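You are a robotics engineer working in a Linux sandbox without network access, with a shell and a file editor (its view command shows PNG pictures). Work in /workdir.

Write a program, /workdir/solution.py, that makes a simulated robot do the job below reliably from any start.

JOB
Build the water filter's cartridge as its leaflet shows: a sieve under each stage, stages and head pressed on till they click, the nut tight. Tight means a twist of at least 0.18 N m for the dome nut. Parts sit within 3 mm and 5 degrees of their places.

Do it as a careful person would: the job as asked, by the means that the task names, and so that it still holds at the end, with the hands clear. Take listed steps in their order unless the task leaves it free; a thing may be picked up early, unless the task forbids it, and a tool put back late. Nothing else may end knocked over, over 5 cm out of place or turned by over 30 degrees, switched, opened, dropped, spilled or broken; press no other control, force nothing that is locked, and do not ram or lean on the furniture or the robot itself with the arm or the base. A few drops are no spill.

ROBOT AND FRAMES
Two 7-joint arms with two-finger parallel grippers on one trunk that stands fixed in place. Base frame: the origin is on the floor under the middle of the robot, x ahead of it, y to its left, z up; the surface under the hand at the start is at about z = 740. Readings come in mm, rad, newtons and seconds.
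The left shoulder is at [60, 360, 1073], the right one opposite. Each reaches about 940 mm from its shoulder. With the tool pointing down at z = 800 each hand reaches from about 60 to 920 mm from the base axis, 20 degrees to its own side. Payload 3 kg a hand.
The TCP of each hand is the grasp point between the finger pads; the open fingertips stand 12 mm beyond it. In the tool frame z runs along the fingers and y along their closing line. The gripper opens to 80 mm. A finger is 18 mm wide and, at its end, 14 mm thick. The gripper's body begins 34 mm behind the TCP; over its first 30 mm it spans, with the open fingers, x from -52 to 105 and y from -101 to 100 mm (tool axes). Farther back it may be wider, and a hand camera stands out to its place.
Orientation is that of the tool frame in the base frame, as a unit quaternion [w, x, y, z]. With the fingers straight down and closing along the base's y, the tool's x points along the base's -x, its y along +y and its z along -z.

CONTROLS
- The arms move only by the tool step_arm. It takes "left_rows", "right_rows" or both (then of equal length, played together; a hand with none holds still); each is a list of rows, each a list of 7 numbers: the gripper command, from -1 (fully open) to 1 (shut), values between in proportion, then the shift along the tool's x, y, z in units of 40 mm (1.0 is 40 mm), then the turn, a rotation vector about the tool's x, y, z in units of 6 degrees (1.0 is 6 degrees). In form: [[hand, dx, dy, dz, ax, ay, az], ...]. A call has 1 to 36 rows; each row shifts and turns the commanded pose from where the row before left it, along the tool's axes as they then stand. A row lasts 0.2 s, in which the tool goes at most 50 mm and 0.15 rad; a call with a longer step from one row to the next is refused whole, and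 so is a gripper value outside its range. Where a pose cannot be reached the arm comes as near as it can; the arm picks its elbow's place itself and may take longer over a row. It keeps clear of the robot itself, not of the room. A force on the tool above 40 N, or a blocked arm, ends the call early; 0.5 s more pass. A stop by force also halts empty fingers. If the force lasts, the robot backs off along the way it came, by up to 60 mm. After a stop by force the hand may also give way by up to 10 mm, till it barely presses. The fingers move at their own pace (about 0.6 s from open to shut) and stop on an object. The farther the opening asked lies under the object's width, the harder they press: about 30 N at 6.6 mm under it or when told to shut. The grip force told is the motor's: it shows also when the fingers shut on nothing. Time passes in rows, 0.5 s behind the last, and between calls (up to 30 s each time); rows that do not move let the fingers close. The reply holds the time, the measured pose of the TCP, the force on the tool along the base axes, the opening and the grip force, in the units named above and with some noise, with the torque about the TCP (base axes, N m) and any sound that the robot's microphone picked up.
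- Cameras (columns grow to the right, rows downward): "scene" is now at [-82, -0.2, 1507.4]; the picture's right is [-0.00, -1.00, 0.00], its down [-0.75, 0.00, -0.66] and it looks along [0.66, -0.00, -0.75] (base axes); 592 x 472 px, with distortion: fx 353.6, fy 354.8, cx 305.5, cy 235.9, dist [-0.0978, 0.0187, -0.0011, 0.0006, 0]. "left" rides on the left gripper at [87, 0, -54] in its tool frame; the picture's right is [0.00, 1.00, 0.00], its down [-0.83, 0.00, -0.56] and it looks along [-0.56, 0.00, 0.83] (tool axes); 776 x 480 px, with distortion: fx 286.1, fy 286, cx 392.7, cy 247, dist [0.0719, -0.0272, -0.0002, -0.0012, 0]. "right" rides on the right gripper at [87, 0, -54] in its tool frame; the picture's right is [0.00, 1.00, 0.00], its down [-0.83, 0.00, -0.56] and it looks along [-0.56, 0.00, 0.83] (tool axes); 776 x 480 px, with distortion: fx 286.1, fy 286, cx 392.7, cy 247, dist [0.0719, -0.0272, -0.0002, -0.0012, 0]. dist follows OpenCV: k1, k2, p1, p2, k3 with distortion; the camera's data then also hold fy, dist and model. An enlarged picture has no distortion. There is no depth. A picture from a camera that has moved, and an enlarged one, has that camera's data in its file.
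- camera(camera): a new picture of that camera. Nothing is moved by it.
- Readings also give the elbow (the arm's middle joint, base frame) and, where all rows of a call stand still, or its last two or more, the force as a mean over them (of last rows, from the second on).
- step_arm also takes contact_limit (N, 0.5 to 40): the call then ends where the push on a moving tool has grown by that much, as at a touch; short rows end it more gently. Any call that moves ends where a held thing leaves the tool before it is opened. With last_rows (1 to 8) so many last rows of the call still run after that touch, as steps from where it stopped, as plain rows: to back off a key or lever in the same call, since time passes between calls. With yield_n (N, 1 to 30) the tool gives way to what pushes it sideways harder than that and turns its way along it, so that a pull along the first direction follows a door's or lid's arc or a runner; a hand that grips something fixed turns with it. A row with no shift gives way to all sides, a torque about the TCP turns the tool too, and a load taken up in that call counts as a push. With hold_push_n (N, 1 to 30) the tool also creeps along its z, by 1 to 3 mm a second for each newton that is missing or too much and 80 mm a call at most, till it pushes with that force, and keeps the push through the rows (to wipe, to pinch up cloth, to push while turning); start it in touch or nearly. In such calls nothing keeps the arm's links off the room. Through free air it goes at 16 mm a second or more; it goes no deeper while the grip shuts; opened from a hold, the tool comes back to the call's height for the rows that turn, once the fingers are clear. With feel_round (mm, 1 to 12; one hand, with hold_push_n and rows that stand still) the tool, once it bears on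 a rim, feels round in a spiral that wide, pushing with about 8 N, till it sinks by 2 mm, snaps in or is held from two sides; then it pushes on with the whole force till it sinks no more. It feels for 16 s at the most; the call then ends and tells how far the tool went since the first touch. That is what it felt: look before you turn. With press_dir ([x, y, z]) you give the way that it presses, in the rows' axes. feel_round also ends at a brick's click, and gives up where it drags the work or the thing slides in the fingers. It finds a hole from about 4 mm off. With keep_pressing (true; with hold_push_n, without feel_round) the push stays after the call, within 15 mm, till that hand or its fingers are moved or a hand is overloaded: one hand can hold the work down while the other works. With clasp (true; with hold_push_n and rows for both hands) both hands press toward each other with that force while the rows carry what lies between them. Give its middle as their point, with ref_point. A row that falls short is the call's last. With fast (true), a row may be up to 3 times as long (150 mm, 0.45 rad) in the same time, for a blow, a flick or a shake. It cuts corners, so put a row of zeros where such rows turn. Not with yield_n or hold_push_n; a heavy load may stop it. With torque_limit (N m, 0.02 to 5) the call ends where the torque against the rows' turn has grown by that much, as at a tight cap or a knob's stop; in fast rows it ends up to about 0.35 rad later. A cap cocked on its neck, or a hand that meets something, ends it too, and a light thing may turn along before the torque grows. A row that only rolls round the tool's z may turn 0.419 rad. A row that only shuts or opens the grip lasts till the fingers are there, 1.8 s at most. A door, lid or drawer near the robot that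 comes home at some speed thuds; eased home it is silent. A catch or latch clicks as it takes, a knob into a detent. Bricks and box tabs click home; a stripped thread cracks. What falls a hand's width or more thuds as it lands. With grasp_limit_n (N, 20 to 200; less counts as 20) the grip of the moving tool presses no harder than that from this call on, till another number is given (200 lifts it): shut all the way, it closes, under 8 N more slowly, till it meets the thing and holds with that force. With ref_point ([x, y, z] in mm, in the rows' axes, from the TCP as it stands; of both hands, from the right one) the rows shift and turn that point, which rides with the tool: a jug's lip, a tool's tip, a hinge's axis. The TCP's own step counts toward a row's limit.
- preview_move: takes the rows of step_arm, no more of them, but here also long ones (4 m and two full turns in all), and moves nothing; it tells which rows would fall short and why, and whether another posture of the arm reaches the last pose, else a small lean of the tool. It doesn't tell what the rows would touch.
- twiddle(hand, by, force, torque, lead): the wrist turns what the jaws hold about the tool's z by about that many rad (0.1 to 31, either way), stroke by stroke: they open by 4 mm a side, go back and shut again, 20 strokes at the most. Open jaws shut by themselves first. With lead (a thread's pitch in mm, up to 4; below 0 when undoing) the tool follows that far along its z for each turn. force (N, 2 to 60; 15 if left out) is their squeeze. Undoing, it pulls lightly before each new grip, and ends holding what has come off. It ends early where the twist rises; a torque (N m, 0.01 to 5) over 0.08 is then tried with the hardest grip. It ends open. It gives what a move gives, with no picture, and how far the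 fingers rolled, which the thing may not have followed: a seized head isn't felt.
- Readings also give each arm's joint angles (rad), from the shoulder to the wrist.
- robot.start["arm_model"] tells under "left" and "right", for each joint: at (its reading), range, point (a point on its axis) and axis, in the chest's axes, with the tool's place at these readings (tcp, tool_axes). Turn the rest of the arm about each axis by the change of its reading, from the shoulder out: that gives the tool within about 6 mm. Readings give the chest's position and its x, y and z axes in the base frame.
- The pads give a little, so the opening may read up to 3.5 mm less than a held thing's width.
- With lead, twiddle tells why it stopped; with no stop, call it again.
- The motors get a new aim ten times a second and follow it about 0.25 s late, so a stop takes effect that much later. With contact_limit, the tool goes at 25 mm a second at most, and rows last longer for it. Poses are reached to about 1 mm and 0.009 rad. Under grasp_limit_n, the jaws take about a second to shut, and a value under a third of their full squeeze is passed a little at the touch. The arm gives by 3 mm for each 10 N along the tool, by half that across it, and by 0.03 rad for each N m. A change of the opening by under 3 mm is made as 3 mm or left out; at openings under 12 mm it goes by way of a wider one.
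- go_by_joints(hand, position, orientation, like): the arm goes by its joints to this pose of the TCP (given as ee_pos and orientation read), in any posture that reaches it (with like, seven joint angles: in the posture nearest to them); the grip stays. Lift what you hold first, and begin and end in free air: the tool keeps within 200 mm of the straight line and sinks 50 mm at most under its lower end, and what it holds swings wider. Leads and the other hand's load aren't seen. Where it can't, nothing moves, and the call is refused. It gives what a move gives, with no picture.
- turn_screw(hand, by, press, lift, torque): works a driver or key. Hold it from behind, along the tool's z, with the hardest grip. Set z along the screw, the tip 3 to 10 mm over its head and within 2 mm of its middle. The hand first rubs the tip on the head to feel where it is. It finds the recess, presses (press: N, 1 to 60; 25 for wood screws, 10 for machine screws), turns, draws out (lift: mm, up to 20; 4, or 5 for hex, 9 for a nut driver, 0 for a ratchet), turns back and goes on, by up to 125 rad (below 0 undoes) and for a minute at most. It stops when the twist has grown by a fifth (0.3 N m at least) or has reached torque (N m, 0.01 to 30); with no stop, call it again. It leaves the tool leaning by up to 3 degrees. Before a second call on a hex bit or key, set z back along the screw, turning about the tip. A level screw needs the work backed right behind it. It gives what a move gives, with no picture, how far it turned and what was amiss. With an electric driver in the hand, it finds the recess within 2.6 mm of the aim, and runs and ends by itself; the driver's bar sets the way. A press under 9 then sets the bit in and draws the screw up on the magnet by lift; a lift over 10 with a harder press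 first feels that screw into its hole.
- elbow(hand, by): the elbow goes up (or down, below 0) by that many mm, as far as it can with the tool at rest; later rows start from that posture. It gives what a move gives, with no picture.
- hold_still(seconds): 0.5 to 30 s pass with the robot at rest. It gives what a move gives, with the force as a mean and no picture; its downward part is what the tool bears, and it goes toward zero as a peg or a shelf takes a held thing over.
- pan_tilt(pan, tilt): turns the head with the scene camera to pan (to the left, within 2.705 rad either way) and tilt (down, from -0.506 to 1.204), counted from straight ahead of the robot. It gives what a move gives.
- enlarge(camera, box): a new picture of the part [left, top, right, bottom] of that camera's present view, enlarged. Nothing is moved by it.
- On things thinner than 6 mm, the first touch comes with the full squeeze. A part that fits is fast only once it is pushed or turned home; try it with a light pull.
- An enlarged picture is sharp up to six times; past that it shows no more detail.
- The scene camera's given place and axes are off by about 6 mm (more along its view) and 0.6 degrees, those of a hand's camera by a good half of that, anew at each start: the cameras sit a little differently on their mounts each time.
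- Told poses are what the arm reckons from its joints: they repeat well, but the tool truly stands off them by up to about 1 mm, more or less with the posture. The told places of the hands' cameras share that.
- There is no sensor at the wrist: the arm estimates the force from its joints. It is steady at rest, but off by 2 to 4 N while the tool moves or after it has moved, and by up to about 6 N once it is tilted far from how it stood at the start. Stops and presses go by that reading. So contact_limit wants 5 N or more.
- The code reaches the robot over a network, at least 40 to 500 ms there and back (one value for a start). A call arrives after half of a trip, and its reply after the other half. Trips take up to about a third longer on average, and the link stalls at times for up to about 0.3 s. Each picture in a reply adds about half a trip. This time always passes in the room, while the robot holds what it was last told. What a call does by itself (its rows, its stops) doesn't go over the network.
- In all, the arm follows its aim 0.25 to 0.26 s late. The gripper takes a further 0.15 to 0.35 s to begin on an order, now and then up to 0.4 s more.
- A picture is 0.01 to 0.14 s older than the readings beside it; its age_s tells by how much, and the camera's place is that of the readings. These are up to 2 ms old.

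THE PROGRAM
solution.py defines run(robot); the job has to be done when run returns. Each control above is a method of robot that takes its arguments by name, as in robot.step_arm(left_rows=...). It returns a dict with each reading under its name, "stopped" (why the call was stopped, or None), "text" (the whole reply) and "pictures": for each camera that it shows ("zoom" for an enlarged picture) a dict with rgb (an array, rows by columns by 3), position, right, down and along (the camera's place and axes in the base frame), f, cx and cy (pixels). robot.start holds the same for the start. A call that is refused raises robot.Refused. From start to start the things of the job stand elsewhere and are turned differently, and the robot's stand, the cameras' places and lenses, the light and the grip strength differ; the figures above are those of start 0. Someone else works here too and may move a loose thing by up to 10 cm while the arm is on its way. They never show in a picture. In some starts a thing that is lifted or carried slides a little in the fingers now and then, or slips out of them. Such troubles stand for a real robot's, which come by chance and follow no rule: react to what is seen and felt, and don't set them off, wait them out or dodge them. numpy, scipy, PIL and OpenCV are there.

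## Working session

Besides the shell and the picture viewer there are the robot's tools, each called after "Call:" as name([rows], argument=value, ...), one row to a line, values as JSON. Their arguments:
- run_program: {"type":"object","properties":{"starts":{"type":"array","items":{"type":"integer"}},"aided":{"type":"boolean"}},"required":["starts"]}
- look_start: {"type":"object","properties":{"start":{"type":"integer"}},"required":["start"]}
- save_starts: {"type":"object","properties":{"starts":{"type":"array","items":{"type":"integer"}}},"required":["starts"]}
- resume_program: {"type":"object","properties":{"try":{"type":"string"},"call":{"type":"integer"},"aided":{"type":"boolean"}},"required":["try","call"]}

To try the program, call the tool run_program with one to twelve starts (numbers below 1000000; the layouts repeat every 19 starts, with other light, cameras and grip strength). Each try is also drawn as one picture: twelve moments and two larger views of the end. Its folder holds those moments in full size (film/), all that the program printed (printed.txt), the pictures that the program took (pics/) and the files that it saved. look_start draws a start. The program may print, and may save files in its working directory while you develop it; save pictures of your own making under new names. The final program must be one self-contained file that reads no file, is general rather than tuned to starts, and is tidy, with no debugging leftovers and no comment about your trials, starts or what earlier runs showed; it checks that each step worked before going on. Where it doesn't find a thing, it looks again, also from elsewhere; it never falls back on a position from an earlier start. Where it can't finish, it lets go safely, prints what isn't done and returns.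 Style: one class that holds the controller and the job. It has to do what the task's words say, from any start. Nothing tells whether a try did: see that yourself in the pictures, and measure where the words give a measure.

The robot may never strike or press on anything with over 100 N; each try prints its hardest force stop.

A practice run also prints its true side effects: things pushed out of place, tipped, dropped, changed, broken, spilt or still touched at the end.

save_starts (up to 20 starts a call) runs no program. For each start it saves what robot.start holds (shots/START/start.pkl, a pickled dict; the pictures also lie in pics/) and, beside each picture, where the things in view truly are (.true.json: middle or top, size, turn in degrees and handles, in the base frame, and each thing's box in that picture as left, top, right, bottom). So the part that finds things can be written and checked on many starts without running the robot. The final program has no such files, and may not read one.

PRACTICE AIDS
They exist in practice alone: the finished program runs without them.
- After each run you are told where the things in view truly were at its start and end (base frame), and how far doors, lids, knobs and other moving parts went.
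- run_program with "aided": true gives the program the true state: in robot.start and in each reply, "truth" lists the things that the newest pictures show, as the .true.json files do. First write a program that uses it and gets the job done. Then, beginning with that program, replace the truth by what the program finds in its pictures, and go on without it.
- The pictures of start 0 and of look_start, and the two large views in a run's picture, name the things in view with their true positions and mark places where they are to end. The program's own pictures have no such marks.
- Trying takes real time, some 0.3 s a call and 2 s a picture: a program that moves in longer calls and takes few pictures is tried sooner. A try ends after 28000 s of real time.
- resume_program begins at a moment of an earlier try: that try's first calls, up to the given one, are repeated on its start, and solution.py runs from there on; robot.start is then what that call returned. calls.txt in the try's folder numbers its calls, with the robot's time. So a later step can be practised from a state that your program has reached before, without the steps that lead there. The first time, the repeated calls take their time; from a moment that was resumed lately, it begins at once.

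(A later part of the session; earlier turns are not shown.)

```bash
cd /workdir && cat src/f_job.py
```

```text
# ---------------------------------------------------------------- the job

class CartridgeBuilder:
    """Drives the robot through the job. A step that goes wrong raises RuntimeError and is tried anew."""

    def __init__(self, robot):
        self.robot, self.now = robot, robot.start
        self.arms = {hand: arm_from(robot.start, hand) for hand in HANDS}
        self.aim = {hand: self.tool(hand) for hand in HANDS}
        self.opening = dict.fromkeys(HANDS, 80)
        self.held = dict.fromkeys(HANDS)
        self.mount = {hand: np.eye(4) for hand in HANDS}
        self.cameras = {}
        self.rest = {}
        for hand, arm in self.arms.items():
            camera = as_view(robot.start["pictures"][hand], np.eye(4))
            self.cameras[hand] = Record(at=np.linalg.inv(self.tool(hand)) @ camera.told, f=camera.f,
                                        cx=camera.cx, cy=camera.cy, size=np.array(camera.rgb.shape[1::-1]))
            home, easy = pose([400, arm.side * 450, 1100], DOWN), np.array([0, 0, 0, 2, 0, 1.1, 0])
            self.rest[hand] = Record(tool=home, joints=follow(arm, easy, path([forward(arm, easy)[0], home], 40, .2))[-1])
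        self.table = self.board = None
        self.leaflets, self.tower, self.loose = [], [], []
        self.tower_lost = True
        self.tried = []
        self.clicks = 0

    # ------------------------------------------------------------ controls

    def call(self, control, **arguments):
        reply = getattr(self.robot, control)(**arguments)
        if "left_ee_pos" in reply:
            self.now = reply
        self.clicks += str(reply.get("heard")).count("snap")
        return reply

    def tool(self, hand):
        w, x, y, z = self.now[hand + "_orientation"]
        return pose(self.now[hand + "_ee_pos"], Rotation.from_quat([x, y, z, w]).as_matrix())

    def joints(self, hand):
        return np.array(self.now[hand + "_joint angles"], float)

    def width(self, hand):
        return self.now[hand + "_grip_width"]

    def move(self, hand, *stops, stride=40, bend=.14, **limits):
        """Takes the tool along straight lines. Tells whether something stopped it on the way."""
        poses = [self.aim[hand]] + path([self.aim[hand], *stops], stride, bend)
        units = np.r_[[40] * 3, [np.radians(6)] * 3]
        rows = [[1 - self.opening[hand] / 40, *(step_between(a, b) / units).tolist()] for a, b in zip(poses, poses[1:])]
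        for first in range(0, len(rows), 36):
            stopped = self.call("step_arm", **{hand + "_rows": rows[first:first + 36]}, **limits)["stopped"]
            tool, self.aim[hand] = self.tool(hand), poses[min(first + 36, len(rows))]
            lag = step_between(tool, self.aim[hand])
            if stopped and "row's line" in stopped:
                way = unit((poses[-1] - poses[0])[:3, 3])
                self.aim[hand] = pose(way * (way @ (tool - self.aim[hand])[:3, 3])) @ self.aim[hand]
                return True
            if stopped or np.linalg.norm(lag[:3]) > 30 or np.linalg.norm(lag[3:]) > .1:
                self.aim[hand] = tool
                return True
        return False

    def holds(self, hand):
        return bool(self.held[hand]) and self.width(hand) > self.held[hand].width - 5

    def glide(self, hand, *stops, **options):
        """A move that has to arrive, with what the hand holds."""
        stopped = self.move(hand, *stops, **options)
        if self.held[hand] and not self.holds(hand):
            raise RuntimeError(f"the {self.held[hand].kind} left the hand")
        if stopped and np.linalg.norm((self.tool(hand) - stops[-1])[:3, 3]) > 3:
            raise RuntimeError(f"the {hand} arm was stopped on its way")

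    def settle(self, hand, goal, **options):
        """Goes to a pose and takes up what the arm is off by sideways."""
        self.glide(hand, goal, **options)
        for _ in range(4):
            miss = (goal - self.tool(hand))[:3, 3] * (1, 1, 0)
            if np.linalg.norm(miss) < .45:
                return
            self.glide(hand, pose(.8 * miss) @ self.aim[hand])

    def grip(self, hand, opening):
        self.opening[hand] = opening
        self.move(hand, self.aim[hand])

    def let_go(self, hand, opening):
        self.held[hand] = None
        self.grip(hand, opening)

    # ------------------------------------------------------------ the room, and ways through it

    def ground(self):
        return [(((-2000, -2000, -200), (2000, 2000, 0)), pose(TABLE * Z))] + [self.board] * bool(self.board)

    def floor(self, points):
        """The height of the table or the board under points."""
        if not self.board:
            return np.full(len(points), BOARD)
        box, frame = self.board
        return np.where(distance(box, local(frame, points) * (1, 1, 0)) <= 0, BOARD, TABLE)

    def on_tower(self, part):
        return np.linalg.norm((part.frame - self.tower[0].frame)[:2, 3]) < 55

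    def support(self, part):
        """The height of what a part lies on, as a function like floor."""
        lowest = place(part.frame, shape(part.kind).hull)[:, 2].min()
        return (lambda points: lowest) if self.on_tower(part) else self.floor

    def things(self, without=()):
        return [(part.kind, part.frame) for part in self.tower + self.loose if all(part is not p for p in without)]

    def forget(self, part):
        self.loose = [other for other in self.loose if other is not part]

    def hand_solids(self, hand):
        return [(box, self.tool(hand)) for box in fingers(self.width(hand)) + HAND_BODY]

    def arm_solids(self, hand):
        balls = zip(LINK_RADII, map(pose, links(self.arms[hand], self.joints(hand))))
        return self.hand_solids(hand) + list(balls)

    def room(self, hand, poses, opening, track=None, touched=(), load=None, spare=0):
        """At each pose: how much room is left round the hand, its load and, with a track, the arm.
        The hand may come right up to the touched parts; from other things it keeps spare mm more."""
        points, keep = hand_points(round(opening))
        if load:
            hull = place(load.frame, shape(load.kind).hull)
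            points, keep = np.vstack([points, hull]), np.r_[keep, np.full(len(hull), 4)]
        points, bare = np.array([place(tool, points) for tool in poses]), 0 * keep
        others = self.things(touched) + self.leaflets
        if track:
            points = np.hstack([points, [links(self.arms[hand], joints) for joints in track]])
            keep, bare = (np.r_[room, np.add(LINK_RADII, 8)] for room in (keep, bare))
            others += self.arm_solids(OTHER[hand])
        return np.min([clearance(self.ground(), points, keep), clearance(others, points, keep + spare),
                       clearance([(part.kind, part.frame) for part in touched], points, bare)], 0)

    def bearing(self, hand, point):
        return heading_of(point[:3] - self.arms[hand].points[0])

    def neutral(self, hand, point):
        """The tool pointing down at a point, with the wrist in the middle of its range."""
        return pose(point, turn(Z, self.bearing(hand, point) - 30 * self.arms[hand].side) @ DOWN)

    def works(self, hand, stops, opening, joints=None, **how):
        """Whether the arm can go from stop to stop, having come to the first from its rest or with
        these joint angles."""
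        if self.room(hand, stops[::-1][:1], opening, **how)[0] < 0:
            return False
        if joints is None:
            start = self.rest[hand]
            middle = self.neutral(hand, (start.tool[:3, 3] + stops[0][:3, 3]) / 2)
            track = follow(self.arms[hand], start.joints, path([start.tool, middle, stops[0]], 90, .3))
            if not track:
                return False
            joints = track[-1]
        poses = stops[:1] + path(stops, 15, .3)
        track = follow(self.arms[hand], joints, poses)
        return bool(track) and self.room(hand, poses, opening, track, **how).min() >= 0

    def ways(self, hand, start, goal):
        """Lists of stops that lead to a goal, the low and short ones first."""
        a, b = start[:3, 3], goal[:3, 3]
        low, far = max(a[2], b[2]), np.linalg.norm((b - a)[:2])
        yield [goal]
        for height in [low, low + 70] + [z for z in (1000, 1130) if z > low + 70]:
            up, over = raised(start, height - a[2]), raised(goal, height - b[2])
            middle = (up[:3, 3] + over[:3, 3]) / 2
            if self.held[hand] and far > 200:
                near = pose(a + (b - a) * (1, 1, 0) * (1 - 170 / far), goal[:3, :3])
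                yield [near, raised(near, height - a[2]), over, goal]
            yield [up, over, goal]
            yield [up, self.neutral(hand, middle), over, goal]
            yield [up, self.neutral(hand, middle * (0, 1, 1) + 450 * X), over, goal]

    def travel(self, hand, choices, opening=None, **how):
        """Goes by a clear way to the first stop of one of the choices, such that its other stops can
        follow. Gives that choice."""
        arm, start, load = self.arms[hand], self.tool(hand), self.held[hand]
        opening = self.width(hand) if opening is None else opening
        for stops in islice((stops for stops in choices if self.works(hand, stops, opening, **how)), 8):
            for spare, way in ((spare, way) for spare in (8, 0) for way in self.ways(hand, start, stops[0])):
                poses = [start] + path([start] + way, 30, .2)
                track = follow(arm, self.joints(hand), poses)
                if not track or not self.works(hand, stops, opening, track[-1], **how):
                    continue
                room = self.room(hand, poses, opening, track, load=load, spare=spare)
                if room.min() >= min(0, room[0] - .5, room[-1] - .5):
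                    self.opening[hand] = self.opening[hand] if load else opening
                    self.glide(hand, *way, stride=30 if load else 45)
                    return stops
        raise RuntimeError(f"there is no clear way for the {hand} arm")

    def at_rest(self, hand):
        return np.linalg.norm((self.tool(hand) - self.rest[hand].tool)[:3, 3]) < 15

    def park(self, hand):
        rest = self.rest[hand]
        if not self.at_rest(hand):
            self.travel(hand, [[rest.tool]])
        if abs(self.joints(hand) - rest.joints).max() > .15:
            self.call("go_by_joints", hand=hand, position=rest.tool[:3, 3].tolist(), orientation=[0, 0, 1, 0],
                      like=rest.joints.tolist())
            self.aim[hand] = self.tool(hand)

    # ------------------------------------------------------------ looking

    def look(self, hand, point=None, reach=0, without=()):
        """A picture of all that the hand's camera sees, or of what lies within reach of a point."""
        camera = self.cameras[hand]
        camera.frame = self.tool(hand) @ camera.at @ self.mount[hand]
        middle, half = camera.size / 2, camera.size / 2
        if point is not None:
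            rim = pixels(camera, point + surface(int(reach)))
            half = half * np.clip(np.max(np.ptp(rim, axis=0) / camera.size), 1 / 6, 1)
            middle = np.clip((rim.min(0) + rim.max(0)) / 2, half, camera.size - half)
        box = np.r_[middle - half, middle + half].round().astype(int).tolist()
        view = as_view(self.call("enlarge", camera=hand, box=box)["pictures"]["zoom"], self.mount[hand])
        view.hand, view.blockers = hand, self.hand_solids(hand)[:6]
        cover(view, view.blockers + self.leaflets + self.things(without))
        return view

    def overview(self, without):
        """A wide picture from each hand."""
        views = [self.look(hand, without=without) for hand in HANDS]
        for view in views:
            cover(view, self.arm_solids(OTHER[view.hand]) + self.hand_solids(view.hand)[:7])
        return views

    def lookouts(self, without):
        """Overviews of the table from one place after another."""
        middle = self.board[1][1, 3] if self.board else -30
        for x, y, lean in ((600, 240, 20), (690, 170, 20), (480, 330, 15), (640, 400, 5)):
            for hand, arm in self.arms.items():
                spots = [np.array([x - back, middle + arm.side * (y + back), 1150]) for back in range(0, 150, 20)]
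                self.travel(hand, ([pose(spot, turn(Y, lean) @ DOWN)] for spot in spots), 80)
            yield self.overview(without)

    def map_table(self, views):
        self.table = find_table(views)
        self.board = find_board(views, self.table)
        self.leaflets = [find_leaflet(views, self.board, side) for side in (1, -1)]
        for view in views:
            cover(view, self.leaflets)

    def find_tower(self):
        """Finds the cage with what is built on it. Gives each hand's picture of it from afar."""
        for views in self.lookouts(self.tower + self.loose):
            self.map_table(views)
            for _ in range(3):
                _, point, wide = strongest_spot(views, self.table, "purple", 35)
                cage = recognise(self.look(wide.hand, point, 105, self.tower + self.loose), "cage", point, self.floor)
                foot = cage.frame[:3, 3] * (1, 1, 0) + BOARD * Z
                self.tower = self.tower or [Record(kind="cage", frame=pose(foot))]
                self.shift_tower(foot - self.tower[0].frame[:3, 3])
                if cage.mark > FAIR * .7 and self.fit_tower(wide.hand):
                    return {hand: self.look(hand, foot + 50 * Z, 85, self.tower) for hand in HANDS}
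                cover(wide, [(45, pose(point))])
        raise RuntimeError("the cage is not in sight")

    def calibrate(self, hand, far_view):
        """Learns how the hand's camera really sits, from pictures of the cage in all parts of its view."""
        top, views = place(self.tower[0].frame, 55 * Z), [far_view]
        bearing = self.bearing(hand, top)
        for heading, seen_at in ((-70, (20, -80, 135)), (0, (0, 0, 105)), (70, (20, 80, 135))):
            rotations = [turn(Z, bearing) @ turn(Y, lean) @ turn(Z, heading) @ DOWN for lean in (0, -15, -30, -45)]
            self.travel(hand, ([pose(top, rotation) @ pose(np.negative(seen_at))] for rotation in rotations), 80)
            views.append(self.look(hand, top, 78, self.tower))
        error, cage, share = fit_mount(views, pose(top * (1, 1, 0) + BOARD * Z))
        if share < .5:
            raise RuntimeError(f"the {hand} camera's pictures of the cage do not agree")
        self.mount[hand], self.tower[0].frame = error, cage

    def missing(self):
        kinds = ["cage"] + ORDER
        for part in self.tower + self.loose:
            kinds.remove(part.kind)
        return kinds

    def hunt(self, views, colour, size, kinds):
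        """Enlarges one patch of a colour after another, till the missing parts of these kinds are found."""
        misses = 0
        while misses < 5 and (wanted := [kind for kind in kinds if kind in self.missing()]):
            amount, point, wide = strongest_spot(views, self.table, colour, size)
< truncated lines 290-549 >
...f"the {kind} does not stand up")

    def load_pose(self, hand):
        return self.tool(hand) @ self.held[hand].frame

    def sink(self, hand, depth, force, stride=2):
        """Goes straight down by depth mm, or till the push has grown by force."""
        self.move(hand, raised(self.aim[hand], -depth), stride=stride, contact_limit=force)

    def line_up(self, hand):
        """Brings the held part upright and just over the mouth of its place. Gives the place."""
        part = self.held[hand]
        for _ in range(2):
            self.travel(hand, self.fittings(hand, part.kind, part.frame), touched=self.tower)
            if part.kind == "nut":
                self.hold_head(OTHER[hand])
            self.see_tower(hand)
            self.see_load(hand)
            if angle(self.load_pose(hand)[:3, 2], Z) < 6:
                break
        (seat, depth), now = self.seat(part.kind), self.load_pose(hand)
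        goal = pose(seat[:3, 3] + (depth + 2.5) * Z, swing(now[:3, 2], Z) @ now[:3, :3]) @ np.linalg.inv(part.frame)
        self.glide(hand, raised(goal, 12), stride=15)
        self.settle(hand, goal, stride=3, contact_limit=7)
        return seat

    def above(self, hand, seat):
        """How high the held part still is above its place."""
        return self.load_pose(hand)[2, 3] - seat[2, 3]

    def enter(self, hand, force, down_to, within):
        """Lowers the held part toward a height over its place, till it meets a force. It has to get
        within so many mm of the place. Gives the place."""
        for _ in range(3):
            seat, over = self.line_up(hand), self.aim[hand]
            self.sink(hand, self.above(hand, seat) - down_to, force)
            if self.holds(hand) and self.above(hand, seat) < within:
                return seat
            self.glide(hand, raised(over, 20), stride=10)
        raise RuntimeError(f"the {self.held[hand].kind} does not go in")

    def is_seated(self, hand, kind):
        """Looks whether a part sits in its place."""
        model, (seat, _) = shape(kind), self.seat(kind)
        view = self.look(hand, place(seat, model.middle), model.reach + 12, self.tower)
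        view.blockers += [(part.kind, part.frame) for part in self.tower if part.kind != kind][-1:]
        found = confirm(view, kind, [seat] + [pose(2 * way) @ seat for way in (X, -X, Y, -Y)])
        frame = levelled(view, found)
        miss = frame[:3, 3] - seat[:3, 3]
        return found.mark > .35 and max(np.hypot(*miss[:2]), abs(miss[2])) < 2.8 and angle(frame[:3, 2], Z) < 4.5

    def hover(self, heights, attitudes=(0, 25, -25, 50, -50)):
        """Brings the nearer hand, empty, to one of these heights over the cartridge. Gives that hand."""
        foot = self.tower[0].frame[:3, 3] * (1, 1, 0)
        hand = min(HANDS, key=lambda hand: np.linalg.norm(foot - self.arms[hand].points[0]))
        rotations = [turn(Z, self.bearing(hand, foot) + heading) @ DOWN for heading in attitudes]
        self.travel(hand, ([pose(foot + z * Z, rotation)] for z in heights for rotation in rotations), 60)
        self.see_tower(hand)
        return hand

    def check_top(self, kind):
        """Looks whether a part that got lost has come to lie on the cartridge. Tells whether it is fitted."""
        model, (seat, depth) = shape(kind), self.seat(kind)
        hand = self.hover([seat[2, 3] + max(depth + 30, model.height + 40) + more for more in (0, 30)])
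        seat, _ = self.seat(kind)
        if kind in ("sieve", "dome", "seal") and self.is_seated(hand, kind):
            self.tower.append(Record(kind=kind, frame=seat))
            return True
        finds = []
        for guess in (seat, raised(seat, depth)):
            middle, floor = place(guess, model.middle), self.support(Record(kind=kind, frame=guess))
            view = self.look(hand, middle, model.reach + 25, self.tower)
            finds.append(recognise(view, kind, middle, floor, 20, [guess]))
        best = max(finds, key=lambda find: find.mark)
        if best.mark > FAIR and self.on_tower(best):
            self.loose.append(best)
        self.park(hand)
        return False

    def hold_head(self, hand):
        """Takes the head's cap from the side, so that it cannot turn with the nut."""
        if self.opening[hand] == 0:
            return
        cap = place(self.fitted("head").frame, 17 * Z)
        bearing = self.bearing(hand, cap)
        holds = (pose(cap, turn(Z, bearing + self.arms[hand].side * offset) @ turn(Y, lean) @ DOWN)
                 for lean in (-88, -75) for offset in (-30, -45, -15, -60, 0, -75, 15, 30))
        _, hold = self.travel(hand, ([backed(hold, 75), hold] for hold in holds), 80, touched=self.tower)
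        self.see_tower(hand)
        hold[:3, 3] = place(self.fitted("head").frame, 17 * Z)
        self.glide(hand, backed(hold, 50))
        self.settle(hand, hold, stride=5, contact_limit=9)
        self.grip(hand, 0)
        if not 52 < self.width(hand) < 61:
            raise RuntimeError("the fingers did not close on the head")

    def twist(self, hand):
        """The torque that the hand puts on the nut, as both arms feel it. Only its changes can be trusted."""
        return (self.now[hand + "_moment"][2] - self.now[OTHER[hand] + "_moment"][2]) / 2

    def turn_nut(self, hand, degrees, bend):
        """Turns the gripped nut down its thread, or till the torque has grown. Tells whether it has."""
        axis = self.seat("nut")[0][:3, 3]
        stops = [pose(axis - PITCH * a / 360 * Z, turn(Z, -a)) @ pose(-axis) @ self.aim[hand]
                 for a in np.linspace(0, degrees, int(np.radians(degrees) / bend) + 2)[1:]]
        return self.move(hand, *stops, bend=bend, torque_limit=TIGHT + .05)

    def see_nut(self, hand):
        """Measures how far down the stud the nut is, and how its wings stand."""
        nut, (seat, depth) = self.fitted("nut"), self.seat("nut")
        view = self.look(hand, place(nut.frame, 10 * Z), 34, self.tower)
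        foot = np.r_[seat[:2, 3], nut.frame[2, 3]]
        guesses = [pose(foot + z * Z, turn(Z, lag) @ nut.frame[:3, :3])
                   for z in (0, -2, 2) for lag in (0, 20, 40, -20, 60, 80, 100, 120, 140)]
        found = confirm(view, "nut", guesses, "xXY")
        if found.mark < .35 or np.linalg.norm((found.frame - seat)[:2, 3]) > 3:
            raise RuntimeError("the nut does not show on the stud")
        nut.frame = pose(np.r_[foot[:2], found.frame[2, 3]], found.frame[:3, :3])
        return nut.frame[2, 3] - seat[2, 3]

    # ------------------------------------------------------------ the steps

    def get_bearings(self):
        far_views = self.find_tower()
        for hand in HANDS:
            self.park(OTHER[hand])
            self.calibrate(hand, far_views[hand])
        self.park(HANDS[-1])
        self.map_table(next(self.lookouts(self.loose)))
        self.survey(ORDER)

    def lay_in(self, kind):
        """Lays a sieve into the top socket, or the dome over the stud."""
        hand = self.fetch(kind)
        seat = self.enter(hand, 7, -3, 3)
        self.let_go(hand, 18 if kind == "sieve" else 78)
        self.glide(hand, raised(self.aim[hand], 55), stride=12)
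        if not self.is_seated(hand, kind):
            raise RuntimeError(f"the {kind} does not sit in its place")
        self.tower.append(Record(kind=kind, frame=seat))

    def press_on(self, kind):
        """Presses a stage or the head into the top socket till it clicks."""
        hand, clicks = self.fetch(kind), self.clicks
        seat = self.enter(hand, 9, -4, 5)
        for force in (26, 32, 36):
            if self.clicks == clicks:
                self.sink(hand, 30, force, 1.5)
        if self.clicks == clicks:
            raise RuntimeError(f"the {kind} did not click")
        self.tower.append(Record(kind=kind, frame=seat))
        self.let_go(hand, min(self.width(hand) + 24, 80))

    def slip_on(self, kind):
        """Pushes the seal as far down the stud as the hand can go."""
        hand = self.fetch(kind)
        seat = self.enter(hand, 14, 46, 52)
        self.sink(hand, self.above(hand, seat) - 22, 22, 3)
        self.tower.append(Record(kind=kind, frame=seat))
        self.let_go(hand, 60)

    def push_home(self):
        """Pushes the seal down to the head, with a fingertip on each side of the stud."""
        hand = self.hover([self.seat("seal")[0][2, 3] + height for height in (100, 130)])
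        seat, _ = self.seat("seal")
        corner, bearing = pose([-7, 0, -10]), self.bearing(hand, seat[:3, 3])
        pushes = (pose(seat[:3, 3] + 7 * Z, turn(Z, bearing + offset) @ turn(Y, -50) @ DOWN) @ corner
                  for offset in sorted(range(-120, 121, 20), key=abs))
        start, _ = self.travel(hand, ([raised(push, 70), raised(push, 3)] for push in pushes), 18, touched=self.tower)
        self.settle(hand, start)
        self.sink(hand, 85, 20, 3)
        self.glide(hand, raised(self.aim[hand], 35), stride=10)
        if not self.is_seated(hand, "seal"):
            raise RuntimeError("the seal does not lie on the head")

    def start_nut(self, kind):
        """Sets the nut on the stud and turns it till the thread holds it against a light pull."""
        hand = self.fetch(kind)
        for _ in range(3):
            self.line_up(hand)
            self.sink(hand, 6.5, 6, 1)
            self.turn_nut(hand, 180, .25)
            before = self.tool(hand)[2, 3]
            level = raised(self.aim[hand], before - self.aim[hand][2, 3])
            self.move(hand, raised(level, 4.5), stride=1.5)
            if self.holds(hand) and self.tool(hand)[2, 3] - before < 2.2:
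                self.move(hand, level)
                self.tower.append(Record(kind=kind, frame=self.load_pose(hand), hand=hand))
                return self.let_go(hand, 52)
            self.glide(hand, raised(self.aim[hand], 25), stride=10)
        raise RuntimeError("the nut does not take the thread")

    def tighten(self):
        """Runs the nut down by half turns, till its torque is felt to end when the fingers open."""
        nut = self.fitted("nut")
        hand, tight = nut.hand, False
        if self.at_rest(hand):
            self.travel(hand, self.fittings(hand, "nut", pose(13.5 * Z, DOWN)), 52, touched=self.tower)
            self.see_tower(hand)
        self.hold_head(OTHER[hand])
        for _ in range(24):
            left = self.see_nut(hand)
            if tight and left < 1.5:
                return
            self.regrip_nut(hand)
            slack, start = self.twist(hand), heading_of(self.tool(hand)[:3, 0])
            stopped = self.turn_nut(hand, 180, .12 if left < 2.5 else .3)
            for _ in range(30):
                turned = (start - heading_of(self.tool(hand)[:3, 0]) + 90) % 360 - 90
                if not stopped or turned > 174 or self.twist(hand) - slack > TIGHT:
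                    break
                self.turn_nut(hand, 6, .12)
            nut.frame[:3, :3] = turn(Z, heading_of(self.tool(hand)[:3, 0]))
            twist = self.twist(hand)
            self.grip(hand, 52)
            tight = twist - self.twist(hand) > TIGHT - .06
        raise RuntimeError("the nut does not get tight")

    def regrip_nut(self, hand):
        """Turns the open hand back and takes the nut by its hub, with room for half a turn."""
        nut, now = self.fitted("nut").frame, self.aim[hand]
        hub = pose(nut[:3, 3] + 13.5 * Z, now[:3, :3])
        ahead = (heading_of(nut[:3, 0]) - heading_of(now[:3, 0])) % 180

        def turned(*angles):
            return [pose(hub[:3, 3], turn(Z, a + heading_of(now[:3, 0]) + 180) @ DOWN) for a in angles]

        for back in sorted((ahead - 180, ahead, ahead + 180), key=lambda back: abs(back - 180)):
            stops = turned(0, back / 2, back)
            track = follow(self.arms[hand], self.joints(hand), path([now, *stops, *turned(back - 90, back - 180)], 30, .2))
            if track:
                self.glide(hand, *stops, bend=.3)
                self.grip(hand, 0)
                if not 15 < self.width(hand) < 22:
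                    raise RuntimeError("the fingers did not close on the nut")
                return
        raise RuntimeError("the wrist cannot turn the nut")

    # ------------------------------------------------------------ the whole job

    def clear_hands(self):
        """Sets down what the hands still hold, and takes them away from the work."""
        for hand in sorted(HANDS, key=lambda hand: self.tool(hand)[2, 2]):
            if self.holds(hand):
                self.move(hand, raised(self.aim[hand], 25), stride=10)
                self.set_down(hand)
            elif not self.at_rest(hand):
                if self.opening[hand] == 0:
                    self.let_go(hand, min(self.width(hand) + 22, 80))
                self.draw_back(hand)
            self.park(hand)

    def draw_back(self, hand):
        """Draws the fingers out from around a part, the way that leaves them most room."""
        tool = self.tool(hand)
        if self.room(hand, [tool], self.width(hand))[0] < 25:
            ends = [backed(tool, 60), raised(tool, 60)]
            end = max(ends, key=lambda end: self.room(hand, path([tool, end], 5, 1), self.width(hand)).clip(None, 4).sum())
            self.move(hand, pose((end - tool)[:3, 3]) @ self.aim[hand], stride=15)

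    def persist(self, step, *kind):
        """Does a step, and after a setback takes stock and tries again. Tells whether it got done."""
        self.tried, count = [], len(self.tower)
        for attempt in range(8):
            try:
                if attempt or step != self.tighten:
                    self.clear_hands()
                if self.tower_lost and step != self.get_bearings:
                    self.find_tower()
                    self.clear_hands()
                if kind and (len(self.tower) > count or attempt and kind[0] in self.missing() and self.check_top(*kind)):
                    return True
                step(*kind)
                return True
            except (RuntimeError, self.robot.Refused) as setback:
                print(f"Setback: {setback}.")
        return False

    def build(self):
        ways = {"sieve": self.lay_in, "dome": self.lay_in, "seal": self.slip_on, "nut": self.start_nut}
        steps = [("finding the parts", self.get_bearings)]
        for kind in ORDER:
            steps.append((f"fitting the {kind}", ways.get(kind, self.press_on), kind))
            steps += {"seal": [("pushing the seal home", self.push_home)],
                      "nut": [("tightening the nut", self.tighten)]}.get(kind, [])
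        steps = steps[self.skip:]
        while steps and self.persist(*steps[0][1:]):
            del steps[0]
        if not self.persist(self.clear_hands):
            steps.append(("clearing the hands",))
        print("Not done: " + ", ".join(step[0] for step in steps) if steps else "The cartridge is built.")

    skip = 0


def run(robot):
    CartridgeBuilder(robot).build()
```

```bash
cd /workdir && sed -n 286,552p src/f_job.py
```

```text
        """Enlarges one patch of a colour after another, till the missing parts of these kinds are found."""
        misses = 0
        while misses < 5 and (wanted := [kind for kind in kinds if kind in self.missing()]):
            amount, point, wide = strongest_spot(views, self.table, colour, size)
            if amount < .04:
                return
            view, finds = self.look(wide.hand, point, max(shape(kind).reach for kind in wanted) + 25), []
            seen = colours_at(view, window(view, point, 40, 2).points)
            for kind in sorted(wanted, key=lambda kind: -seen[STAGES.get(kind, "white")].sum()):
                finds.append(recognise(view, kind, point, self.floor))
                if finds[-1].mark > SURE:
                    break
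            best = max(finds, key=lambda find: find.mark)
            if best.mark > FAIR:
                self.loose.append(best)
                for view in views:
                    cover(view, [(best.kind, best.frame)], 3)
            else:
                misses += 1
                cover(wide, [(int(size + 14), pose(point))])

    def drop_gone(self, views):
        """Forgets the loose parts that are no longer where they were."""
        for part in self.loose:
            seeing = [view for view in views if shows(view, place(part.frame, shape(part.kind).middle))]
            if seeing and max(likeness(view, part.kind, part.frame) for view in seeing) < .35:
                self.forget(part)

    def survey(self, needed):
        """Finds the parts that are missing, from further places till the needed ones are among them."""
        for views in self.lookouts(self.loose):
            self.drop_gone(views)
            for view in views:
                cover(view, self.things(), 3)
            self.hunt(views, "purple", 15, [*STAGES, "head"])
            self.hunt(views, "blue", 9, ["seal"])
            self.hunt(views, "white", 12, ["sieve", "dome"])
            self.hunt(views, "white", 7, ["nut"])
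            if all(needed.count(kind) <= sum(part.kind == kind for part in self.loose) for kind in needed):
                break
        for hand in HANDS:
            self.park(hand)

    def inspect(self, hand, part):
        """Measures a loose part from close by till it shows twice in one place, or else forgets it."""
        model = shape(part.kind)
        for _ in range(5):
            middle = place(part.frame, model.middle)
            view = self.look(hand, middle, model.reach + 14, [part] + self.tower)
            found = recognise(view, part.kind, middle, self.support(part), 14, [part.frame])
            if found.mark < FAIR:
                break
            part.frame = levelled(view, found)
            if np.linalg.norm(place(part.frame, model.middle) - middle) < 4:
                return
        self.forget(part)
        raise RuntimeError(f"the {part.kind} is not where it was")

    def see_load(self, hand):
        """Measures how the part sits in the fingers, where it may have slid or swung."""
        part, tool = self.held[hand], self.tool(hand)
        model, expected = shape(part.kind), tool @ part.frame
        view = self.look(hand, place(expected, model.middle), model.reach + 12)
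        view.known[:] = 0
        cover(view, view.blockers)
        if part.kind == "seal":  # the rubber is squashed along the picture's width
            view.frame = view.frame @ np.diag([1 - self.now[hand + "_grasp_force"] / 295, 1, 1, 1])
        axis = unit(part.frame[:3, 2] * (1, 0, 1))
        centred = pose(part.frame[:3, 3] * (1, 0, 1), np.stack([np.cross(Y, axis), Y, axis], 1))
        guesses = [tool @ pose([x, 0, z], turn(Y, swung)) @ centred for swung in (0, -14, 14, -30, 30, -48, 48)
                   for z in (0, 5, -5, 10) for x in (0, -5, 5)]

        def belief(frame):
            return np.exp(-.5 * (max(abs(local(tool, frame[:3, 3])[1]) - 1.5, 0) / 2) ** 2)

        found = confirm(view, part.kind, guesses, "X", belief)
        if found.mark < .35:
            raise RuntimeError(f"the {part.kind} does not show in the hand")
        part.frame = np.linalg.inv(tool) @ levelled(view, found, expected[:3, 2])

    def shift_tower(self, shift):
        for part in self.tower:
            part.frame = pose(shift) @ part.frame

    def fit_tower(self, hand):
        """Measures where the cartridge stands, by its topmost parts. Tells whether they showed there."""
        top = [part for part in self.tower if part.kind not in ("sieve", "seal", "nut")][-2:]
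        middle = place(top[-1].frame, shape(top[-1].kind).middle + 10 * Z)
        view = self.look(hand, middle, shape(top[-1].kind).reach + 14, self.tower)
        if self.held[hand]:
            view.blockers.append((self.held[hand].kind, self.load_pose(hand)))
        finds = []
        for start in [0 * X] + [3 * turn(Z, heading) @ X for heading in range(0, 360, 60)]:
            shift, share = fit_stack(view, [(part.kind, pose(start) @ part.frame) for part in top])
            finds.append((share, start + shift))
        share, shift = max(finds, key=lambda find: find[0])
        self.tower_lost = share < .5
        if not self.tower_lost:
            self.shift_tower(shift)
        return not self.tower_lost

    def see_tower(self, hand):
        if not self.fit_tower(hand):
            raise RuntimeError("the cartridge is not where it was")

    # ------------------------------------------------------------ choosing a grip

    def fitted(self, kind):
        return next(part for part in self.tower if part.kind == kind)

    def seat(self, kind):
        """The pose in which a part is to end, and how high above it the part begins to go in or on."""
        if kind in ON_STUD:
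            return pose(self.fitted("head").frame[:3, 3] + ON_STUD[kind] * Z), shape("head").height - ON_STUD[kind]
        below = [part for part in self.tower if part.kind != "sieve"][-1]
        depth = 14.8 if kind == "sieve" else 10.3
        return pose(below.frame[:3, 3] + (shape(below.kind).height - depth) * Z), depth

    def headings(self, hand, point, in_hand):
        """The upright attitudes of a held part, those first that leave the wrist most at ease."""
        closing = heading_of(in_hand[1, :3]) - 90
        return [turn(Z, self.bearing(hand, point) + offset - closing) for offset in sorted(range(-165, 181, 15), key=abs)]

    def fittings(self, hand, kind, in_hand):
        """Ways onto the cartridge: the tool's poses high over the place, at the mouth and at the end."""
        seat, depth = self.seat(kind)
        for rotation in self.headings(hand, seat[:3, 3], in_hand):
            tool = pose(seat[:3, 3], rotation) @ np.linalg.inv(in_hand)
            if kind != "nut":
                yield [raised(tool, depth + 45), raised(tool, depth), raised(tool, 20 if kind == "seal" else 1)]
            else:
                half_turn = [tool @ pose(rotation=turn(Z, degrees)) for degrees in (-90, 0, 90, 100)]
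                yield [raised(half_turn[0], depth + 45)] + [raised(stop, 1) for stop in half_turn]

    def spots(self, part):
        """Free and level places within reach of both hands."""
        x, y = np.mgrid[420:600:30, -240:241:30].reshape(2, -1)
        points = np.stack([x, y + self.tower[0].frame[1, 3] / 2, 0 * x], 1)
        points[:, 2] = self.floor(points)
        rims = points[:, None] + ring(50, 0, 20)[0]
        level = np.ptp(self.floor(rims.reshape(-1, 3)).reshape(len(points), -1), axis=1) == 0
        free = np.minimum(clearance(self.things([part]), points[:, None] + 15 * Z), 110)
        merit = free - .1 * np.linalg.norm(points - part.frame[:3, 3], axis=1)
        return [points[i] for i in np.argsort(-merit) if level[i] and free[i] > 55][:3]

    def set_downs(self, hand, kind, in_hand, opening, spots, tilt):
        """Ways to set a held part down with so much tilt left: the tool's poses over the place, at the
        place, and drawn back."""
        toward = -np.sign(heading_of(in_hand[[2, 0], 2] * (-1, 1)) or 1)
        model, (points, keep) = shape(kind), hand_points(round(opening))
        for spot in spots:
            for rotation in self.headings(hand, spot, in_hand)[::3]:
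                tool = pose(spot, rotation @ in_hand[:3, :3].T @ turn(Y, toward * tilt))
                part_low = place(tool @ in_hand, model.hull)[:, 2].min()
                lift = spot[2] + max(-part_low, np.max(keep + .5 - place(tool, points)[:, 2]))
                if part_low + lift - spot[2] < 8:
                    tool = raised(tool, lift)
                    yield [raised(tool, 40), tool, backed(tool, 45)]

    def plan(self, part):
        """The hand and the grip for a part: one that takes it onto the cartridge or, failing that, one
        that stands it up within reach of both hands."""
        frame, tower, spots = squared(part.kind, part.frame), self.tower[0].frame[:3, 3], self.spots(part)
        options = []
        for grip in grips_on(part.kind, frame):
            tool = tool_on(frame, grip, self.floor)
            for hand in HANDS if tool is not None else ():
                shoulder = self.arms[hand].points[0]
                twist = abs(wrapped(heading_of(grip.y) - 90 - self.bearing(hand, frame[:3, 3])))
                far = sum(np.linalg.norm(point - shoulder) for point in (frame[:3, 3], tower))
                cost = grip.slope / 2 + abs(grip.lean) + twist / 8 + far / 10 + 40 * abs(grip.y[2])
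                cost += 60 * sum(hand == old.hand and angle(grip.y, old.grip.y) < 40 for old in self.tried)
                options.append(Record(hand=hand, grip=grip, tool=tool, cost=cost, in_hand=np.linalg.inv(tool) @ frame))
        options.sort(key=lambda option: option.cost)
        touched = [part] + self.tower * int(self.on_tower(part))

        @lru_cache(None)
        def can_pick(i, spare):
            option = options[i]
            stops = [backed(option.tool, 60), option.tool]
            return self.works(option.hand, stops, option.grip.opening, touched=touched, spare=spare)

        placeable = {}

        def can_place(option, tilt):
            hand, grip = option.hand, option.grip
            key = hand, grip.width, grip.lean, tilt
            if key not in placeable:
                ways = (self.fittings(hand, part.kind, option.in_hand) if tilt is None else
                        self.set_downs(hand, part.kind, option.in_hand, grip.width + 10, spots, tilt))
                near = [part] + self.tower * (tilt is None)
                placeable[key] = any(self.works(hand, way, grip.width + 6, touched=near) for way in ways)
            return placeable[key]

        for tilts, spares in (([None], (10, 4, 0)), (range(0, 41, 10), (4,)), (range(0, 131, 10), (0, -4))):
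            for spare, tilt in ((spare, tilt) for spare in spares for tilt in tilts):
                for i, option in enumerate(options):
                    if (tilt is not None or option.grip.final) and can_pick(i, spare) and can_place(option, tilt):
                        option.tilt, option.how = tilt, dict(touched=touched, spare=min(spare, 0))
                        return option
        self.forget(part)
        raise RuntimeError(f"no hand can take the {part.kind}")

    # ------------------------------------------------------------ handling

    def pick(self, part):
        """Takes a loose part and lifts it. Gives the plan that it was taken by."""
        for _ in range(4):
            plan = self.plan(part)
            hand, grip, planned = plan.hand, plan.grip, squared(part.kind, part.frame)
            self.park(OTHER[hand])
            self.travel(hand, [[backed(plan.tool, 60), plan.tool]], grip.opening, **plan.how)
            self.inspect(hand, part)
            frame = alike(part.kind, part.frame, planned)
            tool = tool_on(frame, grip, self.floor)
            shift = np.linalg.norm(frame[:3, 3] - planned[:3, 3])
            if (shift < 8 and unlike(part.kind, frame, planned) < 10 and tool is not None
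                    and self.works(hand, [backed(tool, 30), tool], grip.opening, self.joints(hand), **plan.how)):
                break
        else:
            raise RuntimeError(f"the {part.kind} does not lie still")
        self.tried.append(plan)
        self.glide(hand, backed(tool, 35))
        self.glide(hand, tool, stride=5, contact_limit=9)
        self.grip(hand, 0)
        if not grip.width - 5.5 < self.width(hand) < grip.width + 3:
            raise RuntimeError(f"the fingers did not close on the {part.kind}")
        self.forget(part)
        self.held[hand] = Record(kind=part.kind, frame=np.linalg.inv(self.tool(hand)) @ frame, width=self.width(hand))
        self.glide(hand, raised(self.aim[hand], 8), raised(self.aim[hand], 55), stride=12)
        return plan

    def set_down(self, hand):
        """Stands the held part on a free place, as upright as the hand allows."""
        part = self.held[hand]
        opening = min(part.width + 14, 80)
        spots = self.spots(Record(frame=self.tool(hand)))
        ways = (way for tilt in range(0, 181, 10)
                for way in self.set_downs(hand, part.kind, part.frame, opening - 4, spots, tilt))
        _, place_at, _ = self.travel(hand, ways, opening - 4)
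        self.move(hand, place_at, stride=5, contact_limit=7)
        frame = self.load_pose(hand)
        self.let_go(hand, opening)
        self.glide(hand, backed(self.aim[hand], 60), stride=15)
        part.frame = pose(frame[:3, 3], swing(frame[:3, 2], Z) @ frame[:3, :3])
        self.loose.append(part)
        self.inspect(hand, part)

    def fetch(self, kind):
        """Gets a part into a hand that can take it onto the cartridge. Gives that hand."""
        for _ in range(5):
            self.drop_gone(self.overview(self.loose))
            if self.missing():
                self.survey([kind])
            parts = [part for part in self.loose if part.kind == kind]
            if not parts:
                raise RuntimeError(f"the {kind} is not in sight")
            plan = self.pick(min(parts, key=lambda part: np.linalg.norm((part.frame - self.tower[0].frame)[:2, 3])))
            if plan.tilt is None:
                return plan.hand
            self.set_down(plan.hand)
            self.tried.pop()
            self.park(plan.hand)
        raise RuntimeError(f"the {kind} does not stand up")

    def load_pose(self, hand):
        return self.tool(hand) @ self.held[hand].frame
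```

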